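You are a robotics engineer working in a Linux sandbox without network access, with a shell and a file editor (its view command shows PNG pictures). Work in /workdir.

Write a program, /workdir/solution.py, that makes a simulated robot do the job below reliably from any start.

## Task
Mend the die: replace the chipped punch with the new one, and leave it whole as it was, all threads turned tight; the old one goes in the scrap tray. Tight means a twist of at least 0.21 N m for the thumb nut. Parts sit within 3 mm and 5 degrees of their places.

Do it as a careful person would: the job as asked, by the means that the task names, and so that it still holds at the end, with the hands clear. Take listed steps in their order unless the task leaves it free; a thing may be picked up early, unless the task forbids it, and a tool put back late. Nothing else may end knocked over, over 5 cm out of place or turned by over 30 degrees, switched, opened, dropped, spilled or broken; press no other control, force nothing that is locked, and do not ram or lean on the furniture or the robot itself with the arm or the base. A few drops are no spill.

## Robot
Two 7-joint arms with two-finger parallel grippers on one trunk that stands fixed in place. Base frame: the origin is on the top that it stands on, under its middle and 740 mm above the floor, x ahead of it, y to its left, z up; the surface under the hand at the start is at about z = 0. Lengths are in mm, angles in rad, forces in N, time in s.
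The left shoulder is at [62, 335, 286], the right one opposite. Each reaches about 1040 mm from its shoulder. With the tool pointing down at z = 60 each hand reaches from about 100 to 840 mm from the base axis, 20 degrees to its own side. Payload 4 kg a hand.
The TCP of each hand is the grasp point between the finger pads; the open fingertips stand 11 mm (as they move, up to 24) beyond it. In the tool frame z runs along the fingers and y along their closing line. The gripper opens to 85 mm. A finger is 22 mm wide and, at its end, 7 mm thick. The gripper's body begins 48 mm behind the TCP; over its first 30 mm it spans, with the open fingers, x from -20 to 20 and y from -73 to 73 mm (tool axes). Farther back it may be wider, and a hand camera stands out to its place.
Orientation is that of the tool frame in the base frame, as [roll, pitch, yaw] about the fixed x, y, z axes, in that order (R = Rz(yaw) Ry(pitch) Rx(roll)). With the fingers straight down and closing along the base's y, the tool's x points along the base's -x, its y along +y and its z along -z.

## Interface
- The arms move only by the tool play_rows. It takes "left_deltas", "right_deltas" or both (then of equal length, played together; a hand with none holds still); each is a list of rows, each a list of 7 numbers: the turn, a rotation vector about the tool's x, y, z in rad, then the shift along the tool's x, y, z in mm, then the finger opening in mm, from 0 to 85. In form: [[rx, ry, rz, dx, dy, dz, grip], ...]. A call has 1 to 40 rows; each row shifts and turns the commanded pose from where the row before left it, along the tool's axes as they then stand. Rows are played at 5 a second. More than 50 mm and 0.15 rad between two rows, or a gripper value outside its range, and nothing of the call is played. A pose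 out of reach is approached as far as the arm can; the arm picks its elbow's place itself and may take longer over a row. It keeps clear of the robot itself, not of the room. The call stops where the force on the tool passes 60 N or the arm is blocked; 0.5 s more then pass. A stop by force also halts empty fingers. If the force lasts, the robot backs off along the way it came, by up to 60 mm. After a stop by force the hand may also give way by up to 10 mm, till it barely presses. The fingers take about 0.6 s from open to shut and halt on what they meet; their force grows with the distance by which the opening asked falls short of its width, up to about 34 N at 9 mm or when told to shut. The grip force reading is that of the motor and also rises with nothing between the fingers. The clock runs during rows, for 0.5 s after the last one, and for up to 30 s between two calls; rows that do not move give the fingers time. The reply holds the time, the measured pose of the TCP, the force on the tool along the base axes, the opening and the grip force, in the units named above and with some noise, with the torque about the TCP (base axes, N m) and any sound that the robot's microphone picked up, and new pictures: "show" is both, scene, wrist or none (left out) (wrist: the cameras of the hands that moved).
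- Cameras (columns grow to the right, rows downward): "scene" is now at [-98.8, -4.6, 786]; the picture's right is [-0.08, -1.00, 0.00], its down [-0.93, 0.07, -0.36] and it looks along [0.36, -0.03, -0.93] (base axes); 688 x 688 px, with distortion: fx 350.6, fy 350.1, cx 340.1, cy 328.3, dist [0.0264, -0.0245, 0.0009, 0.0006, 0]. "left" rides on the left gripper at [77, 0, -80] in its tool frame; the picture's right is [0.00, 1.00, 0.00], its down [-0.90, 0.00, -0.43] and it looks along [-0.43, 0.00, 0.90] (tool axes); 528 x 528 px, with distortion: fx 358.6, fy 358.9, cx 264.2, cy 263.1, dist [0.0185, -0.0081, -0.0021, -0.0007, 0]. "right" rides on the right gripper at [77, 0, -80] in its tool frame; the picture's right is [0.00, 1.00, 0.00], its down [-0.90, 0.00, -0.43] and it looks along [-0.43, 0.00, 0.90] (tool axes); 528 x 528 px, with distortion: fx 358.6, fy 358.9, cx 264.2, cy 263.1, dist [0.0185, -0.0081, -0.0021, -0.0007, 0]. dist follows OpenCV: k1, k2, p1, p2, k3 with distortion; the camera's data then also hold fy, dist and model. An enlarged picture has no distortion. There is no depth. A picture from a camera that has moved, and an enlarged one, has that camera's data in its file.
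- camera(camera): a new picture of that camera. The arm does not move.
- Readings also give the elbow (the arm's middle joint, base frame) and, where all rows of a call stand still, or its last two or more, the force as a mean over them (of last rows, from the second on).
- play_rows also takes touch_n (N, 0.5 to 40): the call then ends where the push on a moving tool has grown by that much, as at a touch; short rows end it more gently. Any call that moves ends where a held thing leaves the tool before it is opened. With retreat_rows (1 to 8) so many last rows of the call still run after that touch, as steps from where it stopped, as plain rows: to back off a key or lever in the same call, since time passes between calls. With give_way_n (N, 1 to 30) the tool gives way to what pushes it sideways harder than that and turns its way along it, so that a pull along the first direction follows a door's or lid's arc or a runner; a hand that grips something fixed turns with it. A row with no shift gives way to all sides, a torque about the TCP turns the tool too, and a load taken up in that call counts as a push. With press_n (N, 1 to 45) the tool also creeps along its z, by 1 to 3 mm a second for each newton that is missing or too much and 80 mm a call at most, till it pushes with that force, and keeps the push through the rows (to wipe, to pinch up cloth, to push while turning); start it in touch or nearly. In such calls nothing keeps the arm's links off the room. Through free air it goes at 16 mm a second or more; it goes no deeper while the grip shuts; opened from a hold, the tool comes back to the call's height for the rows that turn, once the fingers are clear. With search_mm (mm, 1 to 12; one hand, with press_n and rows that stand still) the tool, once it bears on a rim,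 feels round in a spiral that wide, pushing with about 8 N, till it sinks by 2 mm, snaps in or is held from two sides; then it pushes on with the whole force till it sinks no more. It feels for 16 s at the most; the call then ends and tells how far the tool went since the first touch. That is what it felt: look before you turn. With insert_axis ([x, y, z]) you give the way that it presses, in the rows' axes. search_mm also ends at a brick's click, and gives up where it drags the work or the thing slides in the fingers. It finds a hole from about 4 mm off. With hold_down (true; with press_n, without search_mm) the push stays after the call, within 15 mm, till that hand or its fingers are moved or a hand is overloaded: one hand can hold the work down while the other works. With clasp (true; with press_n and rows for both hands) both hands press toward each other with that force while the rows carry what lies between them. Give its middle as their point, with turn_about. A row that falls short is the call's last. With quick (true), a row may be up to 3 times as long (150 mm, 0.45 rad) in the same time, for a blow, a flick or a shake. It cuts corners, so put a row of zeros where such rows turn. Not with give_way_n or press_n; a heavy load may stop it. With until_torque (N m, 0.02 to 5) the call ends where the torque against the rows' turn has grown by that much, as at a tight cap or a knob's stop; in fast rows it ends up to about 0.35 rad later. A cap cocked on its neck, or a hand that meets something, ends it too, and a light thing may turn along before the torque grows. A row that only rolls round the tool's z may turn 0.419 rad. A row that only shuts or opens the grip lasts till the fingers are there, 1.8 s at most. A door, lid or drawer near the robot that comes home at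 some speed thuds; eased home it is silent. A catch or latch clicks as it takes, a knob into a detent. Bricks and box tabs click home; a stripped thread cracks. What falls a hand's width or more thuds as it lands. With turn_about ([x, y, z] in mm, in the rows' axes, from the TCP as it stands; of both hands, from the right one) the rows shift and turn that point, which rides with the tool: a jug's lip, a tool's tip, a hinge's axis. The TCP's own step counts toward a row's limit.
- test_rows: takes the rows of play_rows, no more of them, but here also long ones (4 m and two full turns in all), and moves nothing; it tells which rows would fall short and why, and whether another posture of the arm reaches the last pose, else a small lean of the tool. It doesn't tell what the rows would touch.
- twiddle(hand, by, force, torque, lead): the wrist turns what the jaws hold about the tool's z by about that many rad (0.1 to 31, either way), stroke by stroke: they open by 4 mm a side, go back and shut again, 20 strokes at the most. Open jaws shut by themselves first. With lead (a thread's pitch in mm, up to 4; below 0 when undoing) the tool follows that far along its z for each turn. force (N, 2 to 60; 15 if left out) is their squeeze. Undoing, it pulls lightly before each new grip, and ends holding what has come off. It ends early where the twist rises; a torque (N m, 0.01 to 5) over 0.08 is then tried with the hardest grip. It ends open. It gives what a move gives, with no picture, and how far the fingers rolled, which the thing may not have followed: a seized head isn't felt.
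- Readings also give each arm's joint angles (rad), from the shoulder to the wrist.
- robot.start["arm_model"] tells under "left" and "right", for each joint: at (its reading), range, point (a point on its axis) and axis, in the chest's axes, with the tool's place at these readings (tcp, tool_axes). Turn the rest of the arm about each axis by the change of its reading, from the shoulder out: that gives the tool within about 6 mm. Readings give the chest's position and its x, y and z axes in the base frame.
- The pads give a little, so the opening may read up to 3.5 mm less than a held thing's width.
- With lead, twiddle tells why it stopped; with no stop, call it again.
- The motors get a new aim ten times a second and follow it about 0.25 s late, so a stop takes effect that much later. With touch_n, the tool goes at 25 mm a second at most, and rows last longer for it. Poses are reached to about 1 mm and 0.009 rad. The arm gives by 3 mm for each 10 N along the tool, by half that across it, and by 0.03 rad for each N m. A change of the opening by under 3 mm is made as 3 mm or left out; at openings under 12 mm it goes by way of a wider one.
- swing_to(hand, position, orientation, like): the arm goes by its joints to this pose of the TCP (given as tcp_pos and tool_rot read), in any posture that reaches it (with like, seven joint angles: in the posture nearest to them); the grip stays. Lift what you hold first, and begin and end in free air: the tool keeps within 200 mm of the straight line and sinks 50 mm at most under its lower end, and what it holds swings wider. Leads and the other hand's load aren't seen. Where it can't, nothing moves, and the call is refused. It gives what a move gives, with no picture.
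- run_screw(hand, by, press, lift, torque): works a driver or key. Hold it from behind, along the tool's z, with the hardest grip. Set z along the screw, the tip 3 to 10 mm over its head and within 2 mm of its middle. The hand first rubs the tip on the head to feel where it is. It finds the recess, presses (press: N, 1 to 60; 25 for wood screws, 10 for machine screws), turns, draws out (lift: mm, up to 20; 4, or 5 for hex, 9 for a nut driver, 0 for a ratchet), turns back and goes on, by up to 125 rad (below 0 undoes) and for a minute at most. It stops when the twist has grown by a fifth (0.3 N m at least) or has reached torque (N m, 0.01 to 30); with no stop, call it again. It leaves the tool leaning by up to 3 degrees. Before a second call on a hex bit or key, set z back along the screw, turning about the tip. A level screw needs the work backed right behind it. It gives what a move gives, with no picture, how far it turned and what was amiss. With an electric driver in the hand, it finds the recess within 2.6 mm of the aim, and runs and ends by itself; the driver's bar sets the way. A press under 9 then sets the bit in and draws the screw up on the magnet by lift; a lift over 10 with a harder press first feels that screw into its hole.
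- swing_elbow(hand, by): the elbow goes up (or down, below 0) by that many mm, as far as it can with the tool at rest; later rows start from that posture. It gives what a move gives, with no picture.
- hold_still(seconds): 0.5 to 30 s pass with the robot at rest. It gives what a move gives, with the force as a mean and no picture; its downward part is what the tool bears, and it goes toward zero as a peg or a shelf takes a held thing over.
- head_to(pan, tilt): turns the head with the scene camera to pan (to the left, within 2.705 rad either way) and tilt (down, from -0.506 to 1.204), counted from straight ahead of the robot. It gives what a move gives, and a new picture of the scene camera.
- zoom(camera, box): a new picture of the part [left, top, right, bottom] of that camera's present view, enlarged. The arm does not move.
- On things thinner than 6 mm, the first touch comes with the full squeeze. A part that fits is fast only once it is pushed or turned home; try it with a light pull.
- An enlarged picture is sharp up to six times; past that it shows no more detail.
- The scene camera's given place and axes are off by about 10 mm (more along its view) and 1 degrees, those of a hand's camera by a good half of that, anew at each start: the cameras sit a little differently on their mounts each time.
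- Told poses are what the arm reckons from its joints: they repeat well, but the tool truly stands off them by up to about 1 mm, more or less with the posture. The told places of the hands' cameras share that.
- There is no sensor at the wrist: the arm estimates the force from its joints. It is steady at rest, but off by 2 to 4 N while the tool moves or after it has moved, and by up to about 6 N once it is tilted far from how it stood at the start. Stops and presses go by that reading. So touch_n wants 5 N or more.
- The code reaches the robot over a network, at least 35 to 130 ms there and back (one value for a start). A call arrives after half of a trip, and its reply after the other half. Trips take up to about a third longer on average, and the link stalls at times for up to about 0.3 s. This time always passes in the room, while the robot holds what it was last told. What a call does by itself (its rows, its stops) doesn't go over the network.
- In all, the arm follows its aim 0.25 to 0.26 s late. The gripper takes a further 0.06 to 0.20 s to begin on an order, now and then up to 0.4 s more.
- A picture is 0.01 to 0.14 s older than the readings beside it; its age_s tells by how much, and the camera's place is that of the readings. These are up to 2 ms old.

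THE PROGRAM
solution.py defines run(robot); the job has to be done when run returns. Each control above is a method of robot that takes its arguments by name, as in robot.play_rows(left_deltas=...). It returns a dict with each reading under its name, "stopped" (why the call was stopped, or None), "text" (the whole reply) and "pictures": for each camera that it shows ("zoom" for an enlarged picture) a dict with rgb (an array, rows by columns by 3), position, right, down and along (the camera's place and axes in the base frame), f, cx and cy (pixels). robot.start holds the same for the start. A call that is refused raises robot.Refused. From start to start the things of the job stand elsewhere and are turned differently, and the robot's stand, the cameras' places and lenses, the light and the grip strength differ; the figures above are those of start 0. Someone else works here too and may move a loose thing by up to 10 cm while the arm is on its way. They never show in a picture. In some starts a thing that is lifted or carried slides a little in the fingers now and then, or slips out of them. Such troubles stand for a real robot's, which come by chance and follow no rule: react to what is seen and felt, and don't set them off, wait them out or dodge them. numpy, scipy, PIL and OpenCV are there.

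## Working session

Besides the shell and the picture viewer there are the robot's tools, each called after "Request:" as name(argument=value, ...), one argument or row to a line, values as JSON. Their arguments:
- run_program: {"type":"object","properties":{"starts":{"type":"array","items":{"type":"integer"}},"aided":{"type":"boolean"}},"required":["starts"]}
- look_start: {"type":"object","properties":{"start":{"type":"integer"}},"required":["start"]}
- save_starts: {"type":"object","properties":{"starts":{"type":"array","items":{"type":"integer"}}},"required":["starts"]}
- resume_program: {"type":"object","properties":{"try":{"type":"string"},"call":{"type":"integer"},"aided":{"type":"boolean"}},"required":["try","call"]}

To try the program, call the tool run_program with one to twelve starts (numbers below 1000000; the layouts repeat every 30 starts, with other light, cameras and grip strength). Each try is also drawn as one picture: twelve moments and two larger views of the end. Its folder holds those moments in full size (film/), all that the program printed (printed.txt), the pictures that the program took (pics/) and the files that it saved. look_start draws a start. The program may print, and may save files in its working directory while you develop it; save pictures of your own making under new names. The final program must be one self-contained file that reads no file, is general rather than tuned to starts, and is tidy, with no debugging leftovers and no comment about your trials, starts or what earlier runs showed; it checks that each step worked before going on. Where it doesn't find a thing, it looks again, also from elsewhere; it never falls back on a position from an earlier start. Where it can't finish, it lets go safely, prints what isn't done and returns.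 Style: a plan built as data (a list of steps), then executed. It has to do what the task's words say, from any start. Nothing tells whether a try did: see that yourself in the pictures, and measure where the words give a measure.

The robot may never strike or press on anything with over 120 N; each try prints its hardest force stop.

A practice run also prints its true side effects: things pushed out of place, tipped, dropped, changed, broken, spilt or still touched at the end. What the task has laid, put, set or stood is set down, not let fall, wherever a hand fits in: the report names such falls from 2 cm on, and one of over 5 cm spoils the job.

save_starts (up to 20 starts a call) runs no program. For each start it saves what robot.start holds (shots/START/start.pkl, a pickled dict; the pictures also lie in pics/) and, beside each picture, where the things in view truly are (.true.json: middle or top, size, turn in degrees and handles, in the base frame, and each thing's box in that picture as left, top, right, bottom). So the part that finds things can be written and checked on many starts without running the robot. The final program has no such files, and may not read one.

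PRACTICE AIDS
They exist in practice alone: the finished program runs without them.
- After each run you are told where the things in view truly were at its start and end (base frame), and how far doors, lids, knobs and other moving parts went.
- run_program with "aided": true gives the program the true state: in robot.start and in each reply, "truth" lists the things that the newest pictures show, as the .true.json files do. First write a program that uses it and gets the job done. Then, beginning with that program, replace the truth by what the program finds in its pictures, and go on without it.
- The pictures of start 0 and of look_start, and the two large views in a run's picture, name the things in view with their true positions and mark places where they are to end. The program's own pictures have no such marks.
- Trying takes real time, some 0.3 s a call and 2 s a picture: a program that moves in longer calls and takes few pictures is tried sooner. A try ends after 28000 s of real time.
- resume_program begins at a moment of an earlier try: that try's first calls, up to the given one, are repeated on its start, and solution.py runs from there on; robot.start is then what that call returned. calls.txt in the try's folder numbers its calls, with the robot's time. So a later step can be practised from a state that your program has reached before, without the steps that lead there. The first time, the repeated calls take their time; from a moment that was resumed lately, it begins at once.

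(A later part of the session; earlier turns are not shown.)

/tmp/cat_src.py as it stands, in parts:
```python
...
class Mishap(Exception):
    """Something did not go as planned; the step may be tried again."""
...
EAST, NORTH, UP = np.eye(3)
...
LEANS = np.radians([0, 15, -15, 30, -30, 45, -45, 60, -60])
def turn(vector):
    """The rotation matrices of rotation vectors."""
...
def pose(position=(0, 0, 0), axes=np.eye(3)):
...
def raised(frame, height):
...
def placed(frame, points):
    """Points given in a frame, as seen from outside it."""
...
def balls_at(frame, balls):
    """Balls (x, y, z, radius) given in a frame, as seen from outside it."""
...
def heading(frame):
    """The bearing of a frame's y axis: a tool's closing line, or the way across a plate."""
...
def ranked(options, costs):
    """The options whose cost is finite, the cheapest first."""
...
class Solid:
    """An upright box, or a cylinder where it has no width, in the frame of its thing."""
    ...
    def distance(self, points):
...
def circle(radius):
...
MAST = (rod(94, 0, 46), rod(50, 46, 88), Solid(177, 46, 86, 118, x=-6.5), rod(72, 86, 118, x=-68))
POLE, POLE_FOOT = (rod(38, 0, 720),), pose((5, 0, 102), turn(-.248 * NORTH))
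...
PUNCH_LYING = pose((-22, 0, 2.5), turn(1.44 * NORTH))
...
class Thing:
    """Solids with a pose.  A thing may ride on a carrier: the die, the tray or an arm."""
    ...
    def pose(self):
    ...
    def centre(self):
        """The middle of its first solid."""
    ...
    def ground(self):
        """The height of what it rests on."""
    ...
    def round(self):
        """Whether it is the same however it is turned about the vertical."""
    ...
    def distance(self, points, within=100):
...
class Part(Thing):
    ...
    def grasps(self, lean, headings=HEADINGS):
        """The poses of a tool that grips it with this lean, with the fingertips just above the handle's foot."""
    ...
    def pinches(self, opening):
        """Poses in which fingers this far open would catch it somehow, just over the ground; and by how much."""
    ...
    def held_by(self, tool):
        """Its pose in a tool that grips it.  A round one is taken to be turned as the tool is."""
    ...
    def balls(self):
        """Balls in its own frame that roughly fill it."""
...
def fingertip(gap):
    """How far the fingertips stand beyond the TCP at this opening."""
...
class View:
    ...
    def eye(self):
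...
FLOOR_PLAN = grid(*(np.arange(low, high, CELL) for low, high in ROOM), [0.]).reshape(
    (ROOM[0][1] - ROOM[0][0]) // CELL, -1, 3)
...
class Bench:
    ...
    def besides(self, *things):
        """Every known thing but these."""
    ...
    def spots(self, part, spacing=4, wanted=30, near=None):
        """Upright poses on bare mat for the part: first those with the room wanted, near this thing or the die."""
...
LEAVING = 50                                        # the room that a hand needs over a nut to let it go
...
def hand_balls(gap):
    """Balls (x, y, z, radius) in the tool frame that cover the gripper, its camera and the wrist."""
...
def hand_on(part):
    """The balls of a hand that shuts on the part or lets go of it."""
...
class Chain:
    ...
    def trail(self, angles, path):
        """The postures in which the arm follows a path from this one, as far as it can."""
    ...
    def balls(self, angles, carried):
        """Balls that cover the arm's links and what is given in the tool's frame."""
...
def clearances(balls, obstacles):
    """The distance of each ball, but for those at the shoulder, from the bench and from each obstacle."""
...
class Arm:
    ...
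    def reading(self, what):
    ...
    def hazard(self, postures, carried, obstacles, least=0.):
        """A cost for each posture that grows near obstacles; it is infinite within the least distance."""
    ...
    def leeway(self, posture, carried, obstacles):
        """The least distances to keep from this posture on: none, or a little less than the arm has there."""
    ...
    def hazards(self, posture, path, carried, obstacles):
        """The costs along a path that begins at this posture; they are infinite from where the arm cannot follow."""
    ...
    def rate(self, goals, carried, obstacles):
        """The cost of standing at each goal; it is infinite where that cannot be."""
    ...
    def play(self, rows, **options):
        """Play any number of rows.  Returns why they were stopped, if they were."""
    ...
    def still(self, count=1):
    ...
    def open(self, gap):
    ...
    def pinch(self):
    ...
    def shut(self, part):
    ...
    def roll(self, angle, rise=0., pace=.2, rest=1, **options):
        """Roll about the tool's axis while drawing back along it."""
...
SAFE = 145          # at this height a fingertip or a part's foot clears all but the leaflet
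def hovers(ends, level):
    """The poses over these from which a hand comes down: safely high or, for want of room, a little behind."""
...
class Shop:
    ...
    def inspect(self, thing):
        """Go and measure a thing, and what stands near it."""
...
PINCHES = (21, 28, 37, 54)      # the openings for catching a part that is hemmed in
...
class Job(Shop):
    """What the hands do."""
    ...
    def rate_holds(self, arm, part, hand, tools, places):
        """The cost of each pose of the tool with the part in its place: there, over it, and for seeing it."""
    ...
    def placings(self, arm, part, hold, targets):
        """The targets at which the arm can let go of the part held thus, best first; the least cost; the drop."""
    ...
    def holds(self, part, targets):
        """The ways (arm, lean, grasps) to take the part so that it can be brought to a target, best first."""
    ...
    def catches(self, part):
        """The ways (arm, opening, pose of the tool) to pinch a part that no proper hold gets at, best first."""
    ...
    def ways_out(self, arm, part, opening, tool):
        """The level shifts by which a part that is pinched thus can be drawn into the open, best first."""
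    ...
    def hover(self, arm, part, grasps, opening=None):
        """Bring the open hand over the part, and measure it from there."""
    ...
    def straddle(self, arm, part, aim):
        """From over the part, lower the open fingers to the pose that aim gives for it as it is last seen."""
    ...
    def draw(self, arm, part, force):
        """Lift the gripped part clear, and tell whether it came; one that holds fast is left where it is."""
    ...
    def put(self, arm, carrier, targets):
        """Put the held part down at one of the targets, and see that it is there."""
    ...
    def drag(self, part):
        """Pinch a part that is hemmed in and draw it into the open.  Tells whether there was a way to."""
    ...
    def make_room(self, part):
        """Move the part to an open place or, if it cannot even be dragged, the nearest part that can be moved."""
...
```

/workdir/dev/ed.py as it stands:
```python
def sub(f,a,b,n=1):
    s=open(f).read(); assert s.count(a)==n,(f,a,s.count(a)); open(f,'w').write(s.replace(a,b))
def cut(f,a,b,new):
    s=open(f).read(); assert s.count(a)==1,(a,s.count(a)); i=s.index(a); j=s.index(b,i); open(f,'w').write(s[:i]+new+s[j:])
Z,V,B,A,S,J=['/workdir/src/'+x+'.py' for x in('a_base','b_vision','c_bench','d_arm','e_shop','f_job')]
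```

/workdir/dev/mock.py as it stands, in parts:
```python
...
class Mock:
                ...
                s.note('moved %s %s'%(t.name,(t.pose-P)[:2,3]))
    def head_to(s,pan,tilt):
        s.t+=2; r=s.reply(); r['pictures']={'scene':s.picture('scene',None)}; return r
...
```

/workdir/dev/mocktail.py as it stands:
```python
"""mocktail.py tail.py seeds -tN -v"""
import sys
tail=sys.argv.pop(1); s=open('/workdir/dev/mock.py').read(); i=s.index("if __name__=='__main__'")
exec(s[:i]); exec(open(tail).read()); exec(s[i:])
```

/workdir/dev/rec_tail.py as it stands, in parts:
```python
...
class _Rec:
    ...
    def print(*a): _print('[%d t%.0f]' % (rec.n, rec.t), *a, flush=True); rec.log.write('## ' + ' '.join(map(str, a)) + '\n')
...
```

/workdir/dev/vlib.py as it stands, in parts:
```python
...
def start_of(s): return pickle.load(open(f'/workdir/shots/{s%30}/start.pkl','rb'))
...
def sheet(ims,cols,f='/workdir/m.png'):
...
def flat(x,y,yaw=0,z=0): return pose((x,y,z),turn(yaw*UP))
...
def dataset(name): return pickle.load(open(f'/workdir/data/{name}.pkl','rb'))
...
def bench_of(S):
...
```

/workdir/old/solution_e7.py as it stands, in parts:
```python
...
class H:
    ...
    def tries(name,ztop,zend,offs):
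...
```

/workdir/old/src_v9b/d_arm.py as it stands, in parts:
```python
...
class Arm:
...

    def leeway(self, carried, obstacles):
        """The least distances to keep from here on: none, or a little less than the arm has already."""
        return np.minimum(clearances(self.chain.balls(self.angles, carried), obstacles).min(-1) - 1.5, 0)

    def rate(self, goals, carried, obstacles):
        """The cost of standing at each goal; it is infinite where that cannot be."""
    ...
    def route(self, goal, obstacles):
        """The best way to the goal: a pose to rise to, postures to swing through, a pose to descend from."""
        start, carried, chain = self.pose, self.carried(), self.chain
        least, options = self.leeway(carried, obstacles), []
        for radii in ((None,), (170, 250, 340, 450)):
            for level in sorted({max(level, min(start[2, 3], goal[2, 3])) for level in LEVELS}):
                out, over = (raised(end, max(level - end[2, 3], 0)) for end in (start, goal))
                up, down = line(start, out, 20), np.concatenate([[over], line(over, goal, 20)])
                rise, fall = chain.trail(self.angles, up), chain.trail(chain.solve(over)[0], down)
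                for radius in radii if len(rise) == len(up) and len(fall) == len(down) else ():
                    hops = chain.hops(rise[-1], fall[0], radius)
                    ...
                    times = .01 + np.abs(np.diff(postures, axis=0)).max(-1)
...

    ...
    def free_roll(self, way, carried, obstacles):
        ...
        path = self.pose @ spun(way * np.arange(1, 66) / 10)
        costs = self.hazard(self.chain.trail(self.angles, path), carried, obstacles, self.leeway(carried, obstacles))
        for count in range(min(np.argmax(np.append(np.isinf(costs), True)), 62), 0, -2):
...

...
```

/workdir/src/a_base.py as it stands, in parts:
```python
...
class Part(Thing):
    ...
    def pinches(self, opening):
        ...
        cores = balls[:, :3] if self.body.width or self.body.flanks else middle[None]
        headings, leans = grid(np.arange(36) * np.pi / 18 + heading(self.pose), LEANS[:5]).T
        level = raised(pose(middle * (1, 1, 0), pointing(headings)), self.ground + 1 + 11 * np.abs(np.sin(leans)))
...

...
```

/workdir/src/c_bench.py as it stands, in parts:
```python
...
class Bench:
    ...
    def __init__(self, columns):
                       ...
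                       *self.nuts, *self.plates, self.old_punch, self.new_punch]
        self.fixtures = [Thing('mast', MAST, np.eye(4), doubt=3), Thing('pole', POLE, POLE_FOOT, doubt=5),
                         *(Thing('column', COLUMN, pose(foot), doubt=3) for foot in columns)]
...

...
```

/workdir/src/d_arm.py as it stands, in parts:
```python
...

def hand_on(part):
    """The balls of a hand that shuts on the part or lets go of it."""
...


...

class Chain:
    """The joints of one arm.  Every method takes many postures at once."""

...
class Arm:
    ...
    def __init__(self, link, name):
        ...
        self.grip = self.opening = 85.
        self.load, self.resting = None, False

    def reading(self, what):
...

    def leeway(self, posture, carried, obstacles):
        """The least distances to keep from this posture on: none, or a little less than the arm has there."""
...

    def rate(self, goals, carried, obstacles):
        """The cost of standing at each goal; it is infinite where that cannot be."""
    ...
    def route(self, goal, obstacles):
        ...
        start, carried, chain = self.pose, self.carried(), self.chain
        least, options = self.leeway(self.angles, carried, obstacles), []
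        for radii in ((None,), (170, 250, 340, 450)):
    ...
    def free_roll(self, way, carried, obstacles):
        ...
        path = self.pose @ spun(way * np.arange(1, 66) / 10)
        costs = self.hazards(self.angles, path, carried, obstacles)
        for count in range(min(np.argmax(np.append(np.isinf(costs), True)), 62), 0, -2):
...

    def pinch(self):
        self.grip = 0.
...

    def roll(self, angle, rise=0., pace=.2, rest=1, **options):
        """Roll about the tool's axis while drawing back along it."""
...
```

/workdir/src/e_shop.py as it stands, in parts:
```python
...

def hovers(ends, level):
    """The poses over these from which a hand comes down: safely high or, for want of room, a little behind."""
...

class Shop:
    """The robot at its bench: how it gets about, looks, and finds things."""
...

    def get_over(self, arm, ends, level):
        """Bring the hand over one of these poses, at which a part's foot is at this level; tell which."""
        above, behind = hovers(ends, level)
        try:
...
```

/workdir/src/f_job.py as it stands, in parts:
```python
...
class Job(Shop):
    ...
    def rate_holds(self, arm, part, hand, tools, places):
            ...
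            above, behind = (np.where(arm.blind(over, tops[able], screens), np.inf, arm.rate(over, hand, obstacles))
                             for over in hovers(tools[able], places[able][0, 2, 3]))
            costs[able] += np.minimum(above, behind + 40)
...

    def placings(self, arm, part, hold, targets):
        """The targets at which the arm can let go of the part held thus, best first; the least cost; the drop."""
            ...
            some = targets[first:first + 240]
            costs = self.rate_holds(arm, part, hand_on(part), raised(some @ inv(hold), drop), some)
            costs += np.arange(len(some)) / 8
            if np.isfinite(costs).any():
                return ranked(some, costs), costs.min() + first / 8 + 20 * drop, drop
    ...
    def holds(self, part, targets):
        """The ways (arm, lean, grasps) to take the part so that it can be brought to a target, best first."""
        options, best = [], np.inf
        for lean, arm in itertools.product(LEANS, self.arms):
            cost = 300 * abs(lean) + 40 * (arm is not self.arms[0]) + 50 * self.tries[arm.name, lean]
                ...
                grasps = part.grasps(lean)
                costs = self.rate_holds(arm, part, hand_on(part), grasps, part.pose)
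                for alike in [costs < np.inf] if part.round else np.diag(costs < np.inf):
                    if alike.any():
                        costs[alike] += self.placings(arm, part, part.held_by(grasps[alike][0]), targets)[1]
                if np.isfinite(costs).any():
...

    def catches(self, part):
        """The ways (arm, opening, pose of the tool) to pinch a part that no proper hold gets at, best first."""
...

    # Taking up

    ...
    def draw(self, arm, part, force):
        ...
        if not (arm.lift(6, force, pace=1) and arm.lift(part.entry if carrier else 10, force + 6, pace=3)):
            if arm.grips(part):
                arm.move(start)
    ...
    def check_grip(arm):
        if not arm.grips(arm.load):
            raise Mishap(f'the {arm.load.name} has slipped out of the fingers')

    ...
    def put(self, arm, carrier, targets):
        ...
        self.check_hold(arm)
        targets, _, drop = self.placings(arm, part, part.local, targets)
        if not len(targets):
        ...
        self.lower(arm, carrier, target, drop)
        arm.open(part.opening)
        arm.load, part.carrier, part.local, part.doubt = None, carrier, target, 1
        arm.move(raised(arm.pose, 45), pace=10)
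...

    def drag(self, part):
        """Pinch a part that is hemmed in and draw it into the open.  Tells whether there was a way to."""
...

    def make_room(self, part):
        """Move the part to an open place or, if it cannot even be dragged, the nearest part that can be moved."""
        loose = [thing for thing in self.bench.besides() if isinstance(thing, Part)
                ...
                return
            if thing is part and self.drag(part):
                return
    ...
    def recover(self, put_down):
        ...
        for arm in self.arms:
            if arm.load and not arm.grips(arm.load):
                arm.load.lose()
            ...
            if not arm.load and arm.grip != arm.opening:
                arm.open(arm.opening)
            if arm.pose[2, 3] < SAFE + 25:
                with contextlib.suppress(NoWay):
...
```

```bash
cd /workdir; cat /tmp/v306.txt | cut -c1-150 | tail -22; cat > dev/cover.py <<'EOF'
"""cover.py N: share of random landings for which there is a hold or a catch"""
exec(open('/workdir/dev/vlib.py').read())
import multiprocessing as mp
runs={}
for f in sorted(glob.glob('/workdir/data/0*.pkl')):
    run=os.path.basename(f)[:-4]; seed=int(run.split('start')[1])
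    if run<'017': continue
    for e in dataset(run):
        T=e['after']['things']
        if all(T[n]['carrier'] is None and T[n]['known'] for n in('first nut','second nut','shank plate','backing plate','new punch')) and T['chipped punch']['carrier']=='scrap tray':
            runs[seed%30]=(run,e['after']); break
def make(lay):
    class R: start=start_of(lay)
    job=Job(R()); S=runs[lay][1]; b=job.bench=bench_of(S)
    b.walls=[Thing('wall',(Solid(600,3000,-500,2000,x=300),),w,doubt=15) for w in S['walls']]
    for t in b.things: t.doubt=min(t.doubt,2)
    b.free=(b.top.distance(FLOOR_PLAN)<0)&(np.min([t.distance(FLOOR_PLAN+2*UP) for t in b.besides()],0)>2)
    return job
def land(job,rng):
    b=job.bench; p=[b.new_punch,b.nuts[0]][rng.integers(2)]; post=p.postures[rng.choice([0,0,1,2,2])] if p in b.nuts else PUNCH_LYING
    others=b.besides(p)+b.walls; c=p.centre+(b.die.centre-p.centre)*rng.choice([0,1,rng.random()])
    def gap(Q):
        B=balls_at(Q,p.balls())*(1,1,1,1.1 if p.body.flanks else 1); return min((t.distance(B[:,:3])-B[:,3]).min() for t in others) if b.top.distance(B[:,:3]).max()<-10 else -99
    for k in range(999):
        Q=flat(*(c[:2]+rng.normal(0,40+k/3,2)),rng.uniform(0,7))@post
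        if gap(Q)>.3: break
    if rng.random()<.5:
        d=turn(rng.uniform(0,6.3)*UP)@EAST; g=rng.choice([.3,.3,4,10])
        for _ in range(int(rng.uniform(40,150))):
            if gap(pose(d)@Q)<g: break
            Q=pose(d)@Q
    p.pose=Q; near=min(others,key=lambda t:t.distance(p.centre[None])[0])
    return p,'%s %.0f'%(near.name,near.distance(p.centre[None])[0])
def one(seed):
    lay=sorted(runs)[seed%len(runs)]; job=make(lay); p,near=land(job,np.random.default_rng(seed)); t0=time.time()
    if job.holds(p,job.bench.spots(p,spacing=8,wanted=100)@p.posture): r='hold'
    else:
        C=job.catches(p); r='NOWAY' if C else 'NONE'
        for a,o,t in C:
            if len(job.ways_out(a,p,o,t)): r='drag%d'%np.degrees(np.arccos(-t[2,2].clip(-1,1))+.01); break
    return seed,lay,r,p.name[:5],'z%.1f'%p.pose[2,2],p.centre[:2].round().tolist(),near,round(time.time()-t0)
if __name__=='__main__':
    seeds=range(int(sys.argv[1])) if len(sys.argv)==2 else map(int,sys.argv[1:])
    R=mp.Pool(2).map(one,list(seeds),1); print(len(runs),Counter(r[2] for r in R))
    for r in R:
        if r[2][0]=='N' or len(sys.argv)>2: print(*r)
EOF
export OMP_NUM_THREADS=1 OPENBLAS_NUM_THREADS=1; time python3 dev/cover.py 200
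```

```text
26 Counter({'hold': 150, 'drag15': 21, 'NOWAY': 13, 'drag0': 10, 'NONE': 6})
7 10 NOWAY first z-1.0 [131.0, -311.0] column 26 15
19 23 NOWAY first z0.0 [10.0, -103.0] backing plate 9 15
23 27 NOWAY new p z0.1 [253.0, -257.0] die 8 32
42 20 NOWAY new p z0.1 [52.0, -208.0] die 25 14
45 23 NOWAY first z0.0 [48.0, -145.0] die 10 44
59 10 NOWAY first z0.0 [297.0, -219.0] die 17 69
62 14 NOWAY new p z0.1 [-22.0, -240.0] die 8 31
64 16 NOWAY first z-1.0 [71.0, -254.0] column 29 20
67 19 NONE first z0.0 [138.0, -296.0] die 11 1
68 20 NOWAY new p z0.1 [112.0, -88.0] die 7 7
98 24 NOWAY new p z0.1 [260.0, -108.0] second nut 7 9
119 19 NOWAY new p z0.1 [212.0, -327.0] scrap tray 18 16
135 7 NOWAY new p z0.1 [230.0, -333.0] die 7 4
140 14 NONE first z-1.0 [-88.0, -66.0] leaflet 18 1
151 25 NOWAY first z0.0 [256.0, -141.0] die 11 30
166 14 NONE first z-1.0 [118.0, -42.0] scrap tray 19 1
171 19 NONE first z1.0 [100.0, -267.0] die 19 1
172 20 NONE new p z0.1 [36.0, -279.0] column 8 1
199 21 NONE new p z0.1 [81.0, 2.0] die 29 1
real	4m57.640s
user	7m48.316s
sys	0m2.149s
```

```bash
cd /workdir; cat > dev/cover2.py <<'EOF'
_n=__name__; __name__='x'; exec(open('/workdir/dev/cover.py').read()); __name__=_n
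ims=[]
for seed in map(int,sys.argv[1:]):
    lay=sorted(runs)[seed%len(runs)]; job=make(lay); p,near=land(job,np.random.default_rng(seed)); b=job.bench
    im=np.full((300,300,3),255,np.uint8); c=p.centre; k=.75
    P=lambda q:tuple(np.int32([150-(q[1]-c[1])*k,150-(q[0]-c[0])*k]).tolist())
    for t in b.besides(p)+b.walls+[b.top]:
        for s in t.solids:
            pts=np.array([[-1,-1,0],[1,-1,0],[1,1,0],[-1,1,0]])*[s.length/2,s.width/2,0] if s.width else circle(9)*s.length/2
            cv2.polylines(im,[np.array([P(q) for q in placed(t.pose,pts+[s.x,s.y,min(s.top,50) if t is b.top else s.top])])],True,(0,0,0))
    for x in balls_at(p.pose,p.balls()): cv2.circle(im,P(x),int(x[3]*k),(230,160,0),-1)
    C=job.catches(p)
    for a,o,t in C[:1]:
        for x in balls_at(t,hand_balls(o)): cv2.circle(im,P(x),int(x[3]*k),(255,0,0) if a.name=='left' else(0,0,255))
    ims.append(cv2.putText(im,'%d n%d'%(seed,len(C)),(4,16),0,.6,(0,120,0),2))
sheet(ims,5)
EOF
export OMP_NUM_THREADS=1 OPENBLAS_NUM_THREADS=1; python3 dev/cover2.py 7 19 23 42 45 59 62 64 68 98 119 135 151 67 140 166 171 172 199
```

```text
(no output)
```

View /workdir/m.png

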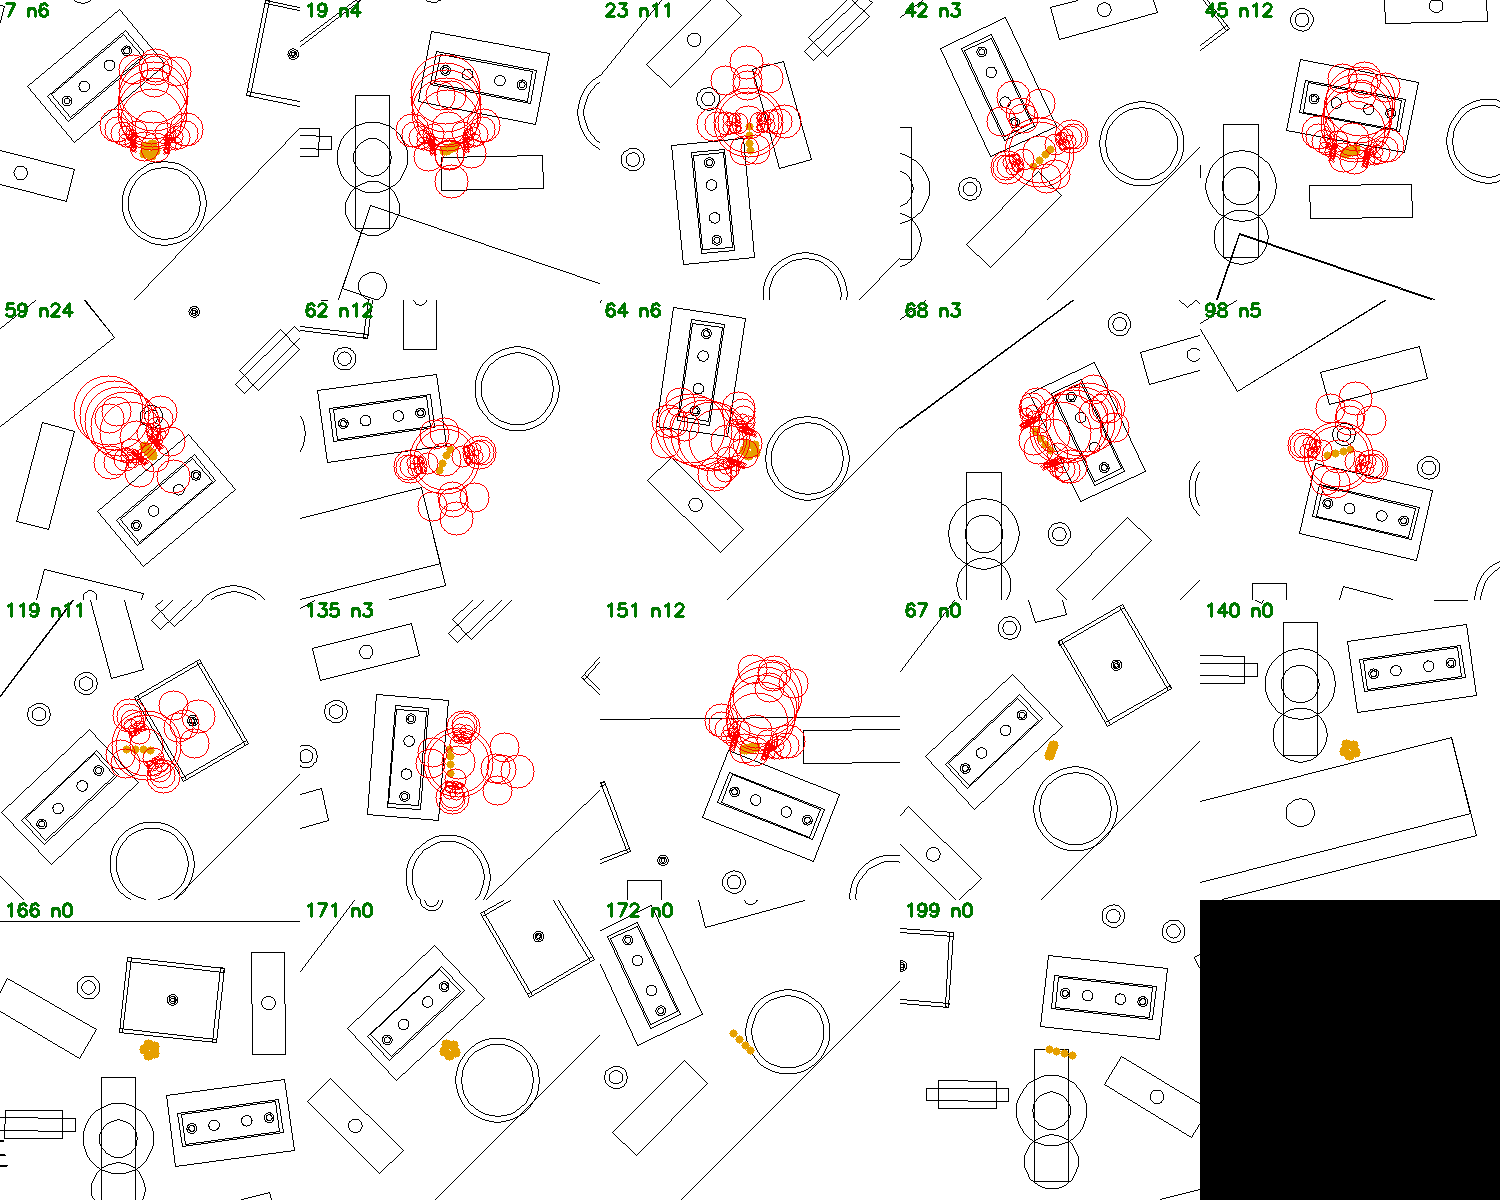

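```bash
cd /workdir; cp -r src old/src_v9c; cat > /tmp/e1.py <<'EOF'
exec(open('/workdir/dev/ed.py').read())
sub(Z,"+ heading(self.pose), LEANS[:5]).T","+ heading(self.pose), LEANS).T")
cut(A,"def hand_on(part):","class Chain",'''def hand_on(opening, girth):
    """The balls of a hand that shuts from this opening on something of this girth, or lets go of it."""
    return np.vstack([hand_balls(opening), hand_balls(girth)])


def hand_closing(opening):
    """The balls of a hand that shuts from this opening on whatever it meets, and gives way to the ground."""
    return np.vstack([hand_balls(gap) - (0, 0, max(fingertip(gap) - fingertip(opening - 7), 0), 0)
                      for gap in np.linspace(0, opening, 4)])


def hand_rising(part):
    """The balls of an upright hand on the part, and of the room that it needs to leave upward."""
    hand = hand_on(part.opening, part.girth)
    return np.vstack([hand, hand - (0, 0, LEAVING, 0)])


''')
cut(A,"    def leeway(self, posture","    def rate(self",'''    def leeway(self, carried, obstacles):
        """The least distances to keep from here on: none, or a little less than the arm has already."""
        return np.minimum(clearances(self.chain.balls(self.angles, carried), obstacles).min(-1) - 1.5, 0)

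''')
sub(A,"self.leeway(self.angles, carried, obstacles), []","self.leeway(carried, obstacles), []")
sub(A,"costs = self.hazards(self.angles, path, carried, obstacles)","costs = self.hazard(self.chain.trail(self.angles, path), carried, obstacles, self.leeway(carried, obstacles))")
sub(A,"        self.load, self.resting = None, False\n","        self.load, self.girth, self.resting = None, 0, False\n")
cut(A,"    def pinch(self):","    def roll(self",'''    def shut(self, part, anyhow=False):
        """Grip the part by its handle, or anyhow."""
        self.grip = 0.
        self.play(self.still(1))
        self.play(self.still(2))
        self.girth = max(self.reading('finger_gap'), 9) if anyhow else part.girth
        if not self.grips():
            raise Mishap(f'the fingers did not close on the {part.name}')

    def grips(self):
        return -5 < self.reading('finger_gap') - self.girth < 3

''')
sub(J,"if arm.grips(part):","if arm.grips():")
sub(J,"if not arm.grips(arm.load):\n            raise","if not arm.grips():\n            raise")
sub(J,"if arm.load and not arm.grips(arm.load):","if arm.load and not arm.grips():")
sub(J,"def placings(self, arm, part, hold, targets):","def placings(self, arm, part, hand, hold, targets):")
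sub(J,'''            costs = self.rate_holds(arm, part, hand_on(part), raised(some @ inv(hold), drop), some)
            costs += np.arange(len(some)) / 8
''','''            costs = self.rate_holds(arm, part, hand, raised(some @ inv(hold), drop), some) + np.arange(len(some)) / 8
''')
sub(J,"        options, best = [], np.inf\n","        options, best, hand = [], np.inf, hand_on(part.opening, part.girth)\n")
sub(J,"self.rate_holds(arm, part, hand_on(part), grasps, part.pose)","self.rate_holds(arm, part, hand, grasps, part.pose)")
sub(J,"self.placings(arm, part, part.held_by(grasps[alike][0]), targets)[1]","self.placings(arm, part, hand, part.held_by(grasps[alike][0]), targets)[1]")
sub(J,"self.placings(arm, part, part.local, targets)","self.placings(arm, part, hand_on(arm.opening, arm.girth), part.local, targets)")
sub(J,'''        arm.open(part.opening)
        arm.load, part.carrier''','''        arm.open(arm.opening)
        arm.load, part.carrier''')
cut(J,"    def catches(self, part):","    # Taking up",'''    def catches(self, part, targets):
        """The ways (arm, opening, tool's pose) to pinch a part that no proper hold gets at, best first."""
        options = []
        for arm, opening in itertools.product(self.arms, PINCHES):
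            (tools, bites), hand, tried = part.pinches(opening), hand_closing(opening), self.tries[arm.name, opening]
            costs = self.rate_holds(arm, part, hand, tools, part.pose) + opening + 80 * tried
            costs += 20 * np.maximum(8 - bites, 0) + 400 * (1 + tools[:, 2, 2])
            for cost, tool in list(zip(np.sort(costs), ranked(tools, costs)))[3 * tried::3][:3 - tried]:
                if len(self.placings(arm, part, hand, part.held_by(tool), targets)[0]):
                    options.append((cost, arm, opening, tool))
        return [option[1:] for option in sorted(options, key=lambda option: option[0])]

''')
cut(J,"    def drag(self, part):","    def make_room(self",'''    def pluck(self, part, spots):
        """Move a part that is hemmed in to one of these poses with whatever pinch there is; tell whether one is."""
        self.inspect(part)
        seen = part.centre
        for arm, opening, tool in self.catches(part, spots):
            self.tries[arm.name, opening] += 1
            try:
                self.hover(arm, part, tool[None], opening)
            except NoWay:
                continue
            self.straddle(arm, part, lambda: pose(part.centre - seen) @ tool)
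            arm.shut(part, anyhow=True)
            if not self.draw(arm, part, 12):
                raise Mishap(f'the {part.name} is stuck')
            self.put(arm, None, spots)
            return True
        return False

''')
sub(J,"if thing is part and self.drag(part):","if thing is part and self.pluck(part, spots):")
sub(J,"if it cannot even be dragged,","if not even a pinch gets at it,")
# hovers becomes a method that knows of the mast
cut(S,"def hovers(ends, level):","class Shop","")
sub(S,'''    def get_over(self, arm, ends, level):''','''    def hovers(self, ends, level):
        """The poses over these from which a hand comes down: safely high or, for want of room, a little behind."""
        above, behind = raised(ends, SAFE - level), raised(ends, min(SAFE - level, 60)) @ pose(-30 * UP)
        between = balls_at(np.array([.7 * ends + .3 * above, .35 * ends + .65 * above]), hand_balls(30))
        roofed = (self.bench.mast.distance(between[..., :3]) < between[..., 3]).any((0, 2))
        return np.where(roofed[:, None, None], behind, above), behind

    def get_over(self, arm, ends, level):''')
sub(S,"above, behind = hovers(ends, level)","above, behind = self.hovers(ends, level)")
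sub(J,"for over in hovers(tools[able]","for over in self.hovers(tools[able]")
sub(B,'''        self.fixtures = [Thing('mast', MAST, np.eye(4), doubt=3), Thing('pole', POLE, POLE_FOOT, doubt=5),''','''        self.mast = Thing('mast', MAST, np.eye(4), doubt=3)
        self.fixtures = [self.mast, Thing('pole', POLE, POLE_FOOT, doubt=5),''')
M='/workdir/dev/cover.py'
cut(M,"        C=job.catches(p); r=","    return seed,lay","""        C=job.catches(p,job.bench.spots(p,spacing=8,wanted=100)@p.posture); r='pinch%d'%np.degrees(np.arccos(-C[0][2][2,2].clip(-1,1))+.01) if C else 'NONE'
""")
EOF
python3 /tmp/e1.py; awk 'length>120' src/*.py; export OMP_NUM_THREADS=1 OPENBLAS_NUM_THREADS=1; time python3 dev/cover.py 7 19 23 42 45 59 62 64 68 98 119 135 151 67 140 166 171 172 199; cat /tmp/v306.txt | tail
```

```text
26 Counter({'pinch15': 7, 'pinch0': 6, 'NONE': 6})
7 10 pinch15 first z-1.0 [131.0, -311.0] column 26 2
19 23 pinch15 first z0.0 [10.0, -103.0] backing plate 9 3
23 27 pinch0 new p z0.1 [253.0, -257.0] die 8 2
42 20 pinch0 new p z0.1 [52.0, -208.0] die 25 1
45 23 pinch15 first z0.0 [48.0, -145.0] die 10 3
59 10 pinch15 first z0.0 [297.0, -219.0] die 17 7
62 14 pinch0 new p z0.1 [-22.0, -240.0] die 8 3
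64 16 pinch15 first z-1.0 [71.0, -254.0] column 29 2
68 20 pinch15 new p z0.1 [112.0, -88.0] die 7 2
98 24 pinch0 new p z0.1 [260.0, -108.0] second nut 7 2
119 19 pinch0 new p z0.1 [212.0, -327.0] scrap tray 18 1
135 7 pinch0 new p z0.1 [230.0, -333.0] die 7 1
151 25 pinch15 first z0.0 [256.0, -141.0] die 11 3
67 19 NONE first z0.0 [138.0, -296.0] die 11 2
140 14 NONE first z-1.0 [-88.0, -66.0] leaflet 18 2
166 14 NONE first z-1.0 [118.0, -42.0] scrap tray 19 2
171 19 NONE first z1.0 [100.0, -267.0] die 19 1
172 20 NONE new p z0.1 [36.0, -279.0] column 8 1
199 21 NONE new p z0.1 [81.0, 2.0] die 29 1
real	0m23.099s
user	0m39.142s
sys	0m1.707s
```

```bash
cd /workdir; export OMP_NUM_THREADS=1 OPENBLAS_NUM_THREADS=1; sed -i "s/    def head_to(s,pan,tilt):/    def hold_still(s,seconds): s.t+=seconds; return s.reply()\n    def head_to(s,pan,tilt):/" dev/mock.py; (timeout 280 python3 -u dev/mock.py 306 -t12 -v > /tmp/v306.txt 2>&1 &); timeout 280 python3 -u dev/mocktail.py dev/drop_tail.py 307 -v 2>&1 | cut -c1-200 | tail -30; sleep 60; cut -c1-150 /tmp/v306.txt | tail -22
```

```text
   MOCK 518 FALL shank plate 146
  DROP shank plate at [ 308. -239.  183.]
   MOCK 554 FALL backing plate 147
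  DROP backing plate at [ 63. -74. 170.]
   MOCK 717 FALL backing plate 152
  DROP backing plate at [ 205. -256.  172.]
  the backing plate is nowhere to be seen
NOT DONE put back the backing plate
  the left arm finds no way there
  the left arm finds no way there
  the left arm finds no way there
307 BAD ['shank plate', 'backing plate'] t 840 real 96 {'zoom': 129, 'swing': 87, 'test': 53, 'play': 284} [(518, 'FALL shank plate 146'), (554, 'FALL backing plate 147'), (717, 'FALL backing plate 15
   MOCK 567 beside leaflet
   MOCK 567 lands chipped punch z0.1 at [346. -85.]
  the left arm was stopped: the held thing left
   MOCK 593 OFFGRIP chipped punch [-12.63  -7.1   17.36]
   MOCK 621 lies chipped punch
  room had to be made for the chipped punch
put in the new punch
put back the backing plate
   MOCK 725 slip out backing plate
   MOCK 725 beside leaflet
   MOCK 725 lands backing plate z1.0 at [430.  75.]
  the left arm was stopped: the held thing left
put back the shank plate
screw the first nut on tight
the first nut holds a twist of 0.58 N m
screw the second nut on tight
   MOCK 1131 pinch first nut 15
  room had to be made for the second nut
   MOCK 1191 slip out first nut
   MOCK 1191 beside die
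   MOCK 1191 lands first nut z-1.0 at [184. -59.]
  the left arm was stopped: the held thing left
```

```bash
cd /workdir; pkill -f dev/mock; cat src/[a-z]_*.py dev/drop_tail.py dev/rec_tail.py > solution.py; python3 -m py_compile solution.py; cp -r src old/src_v10
```

```text
(no output)
```

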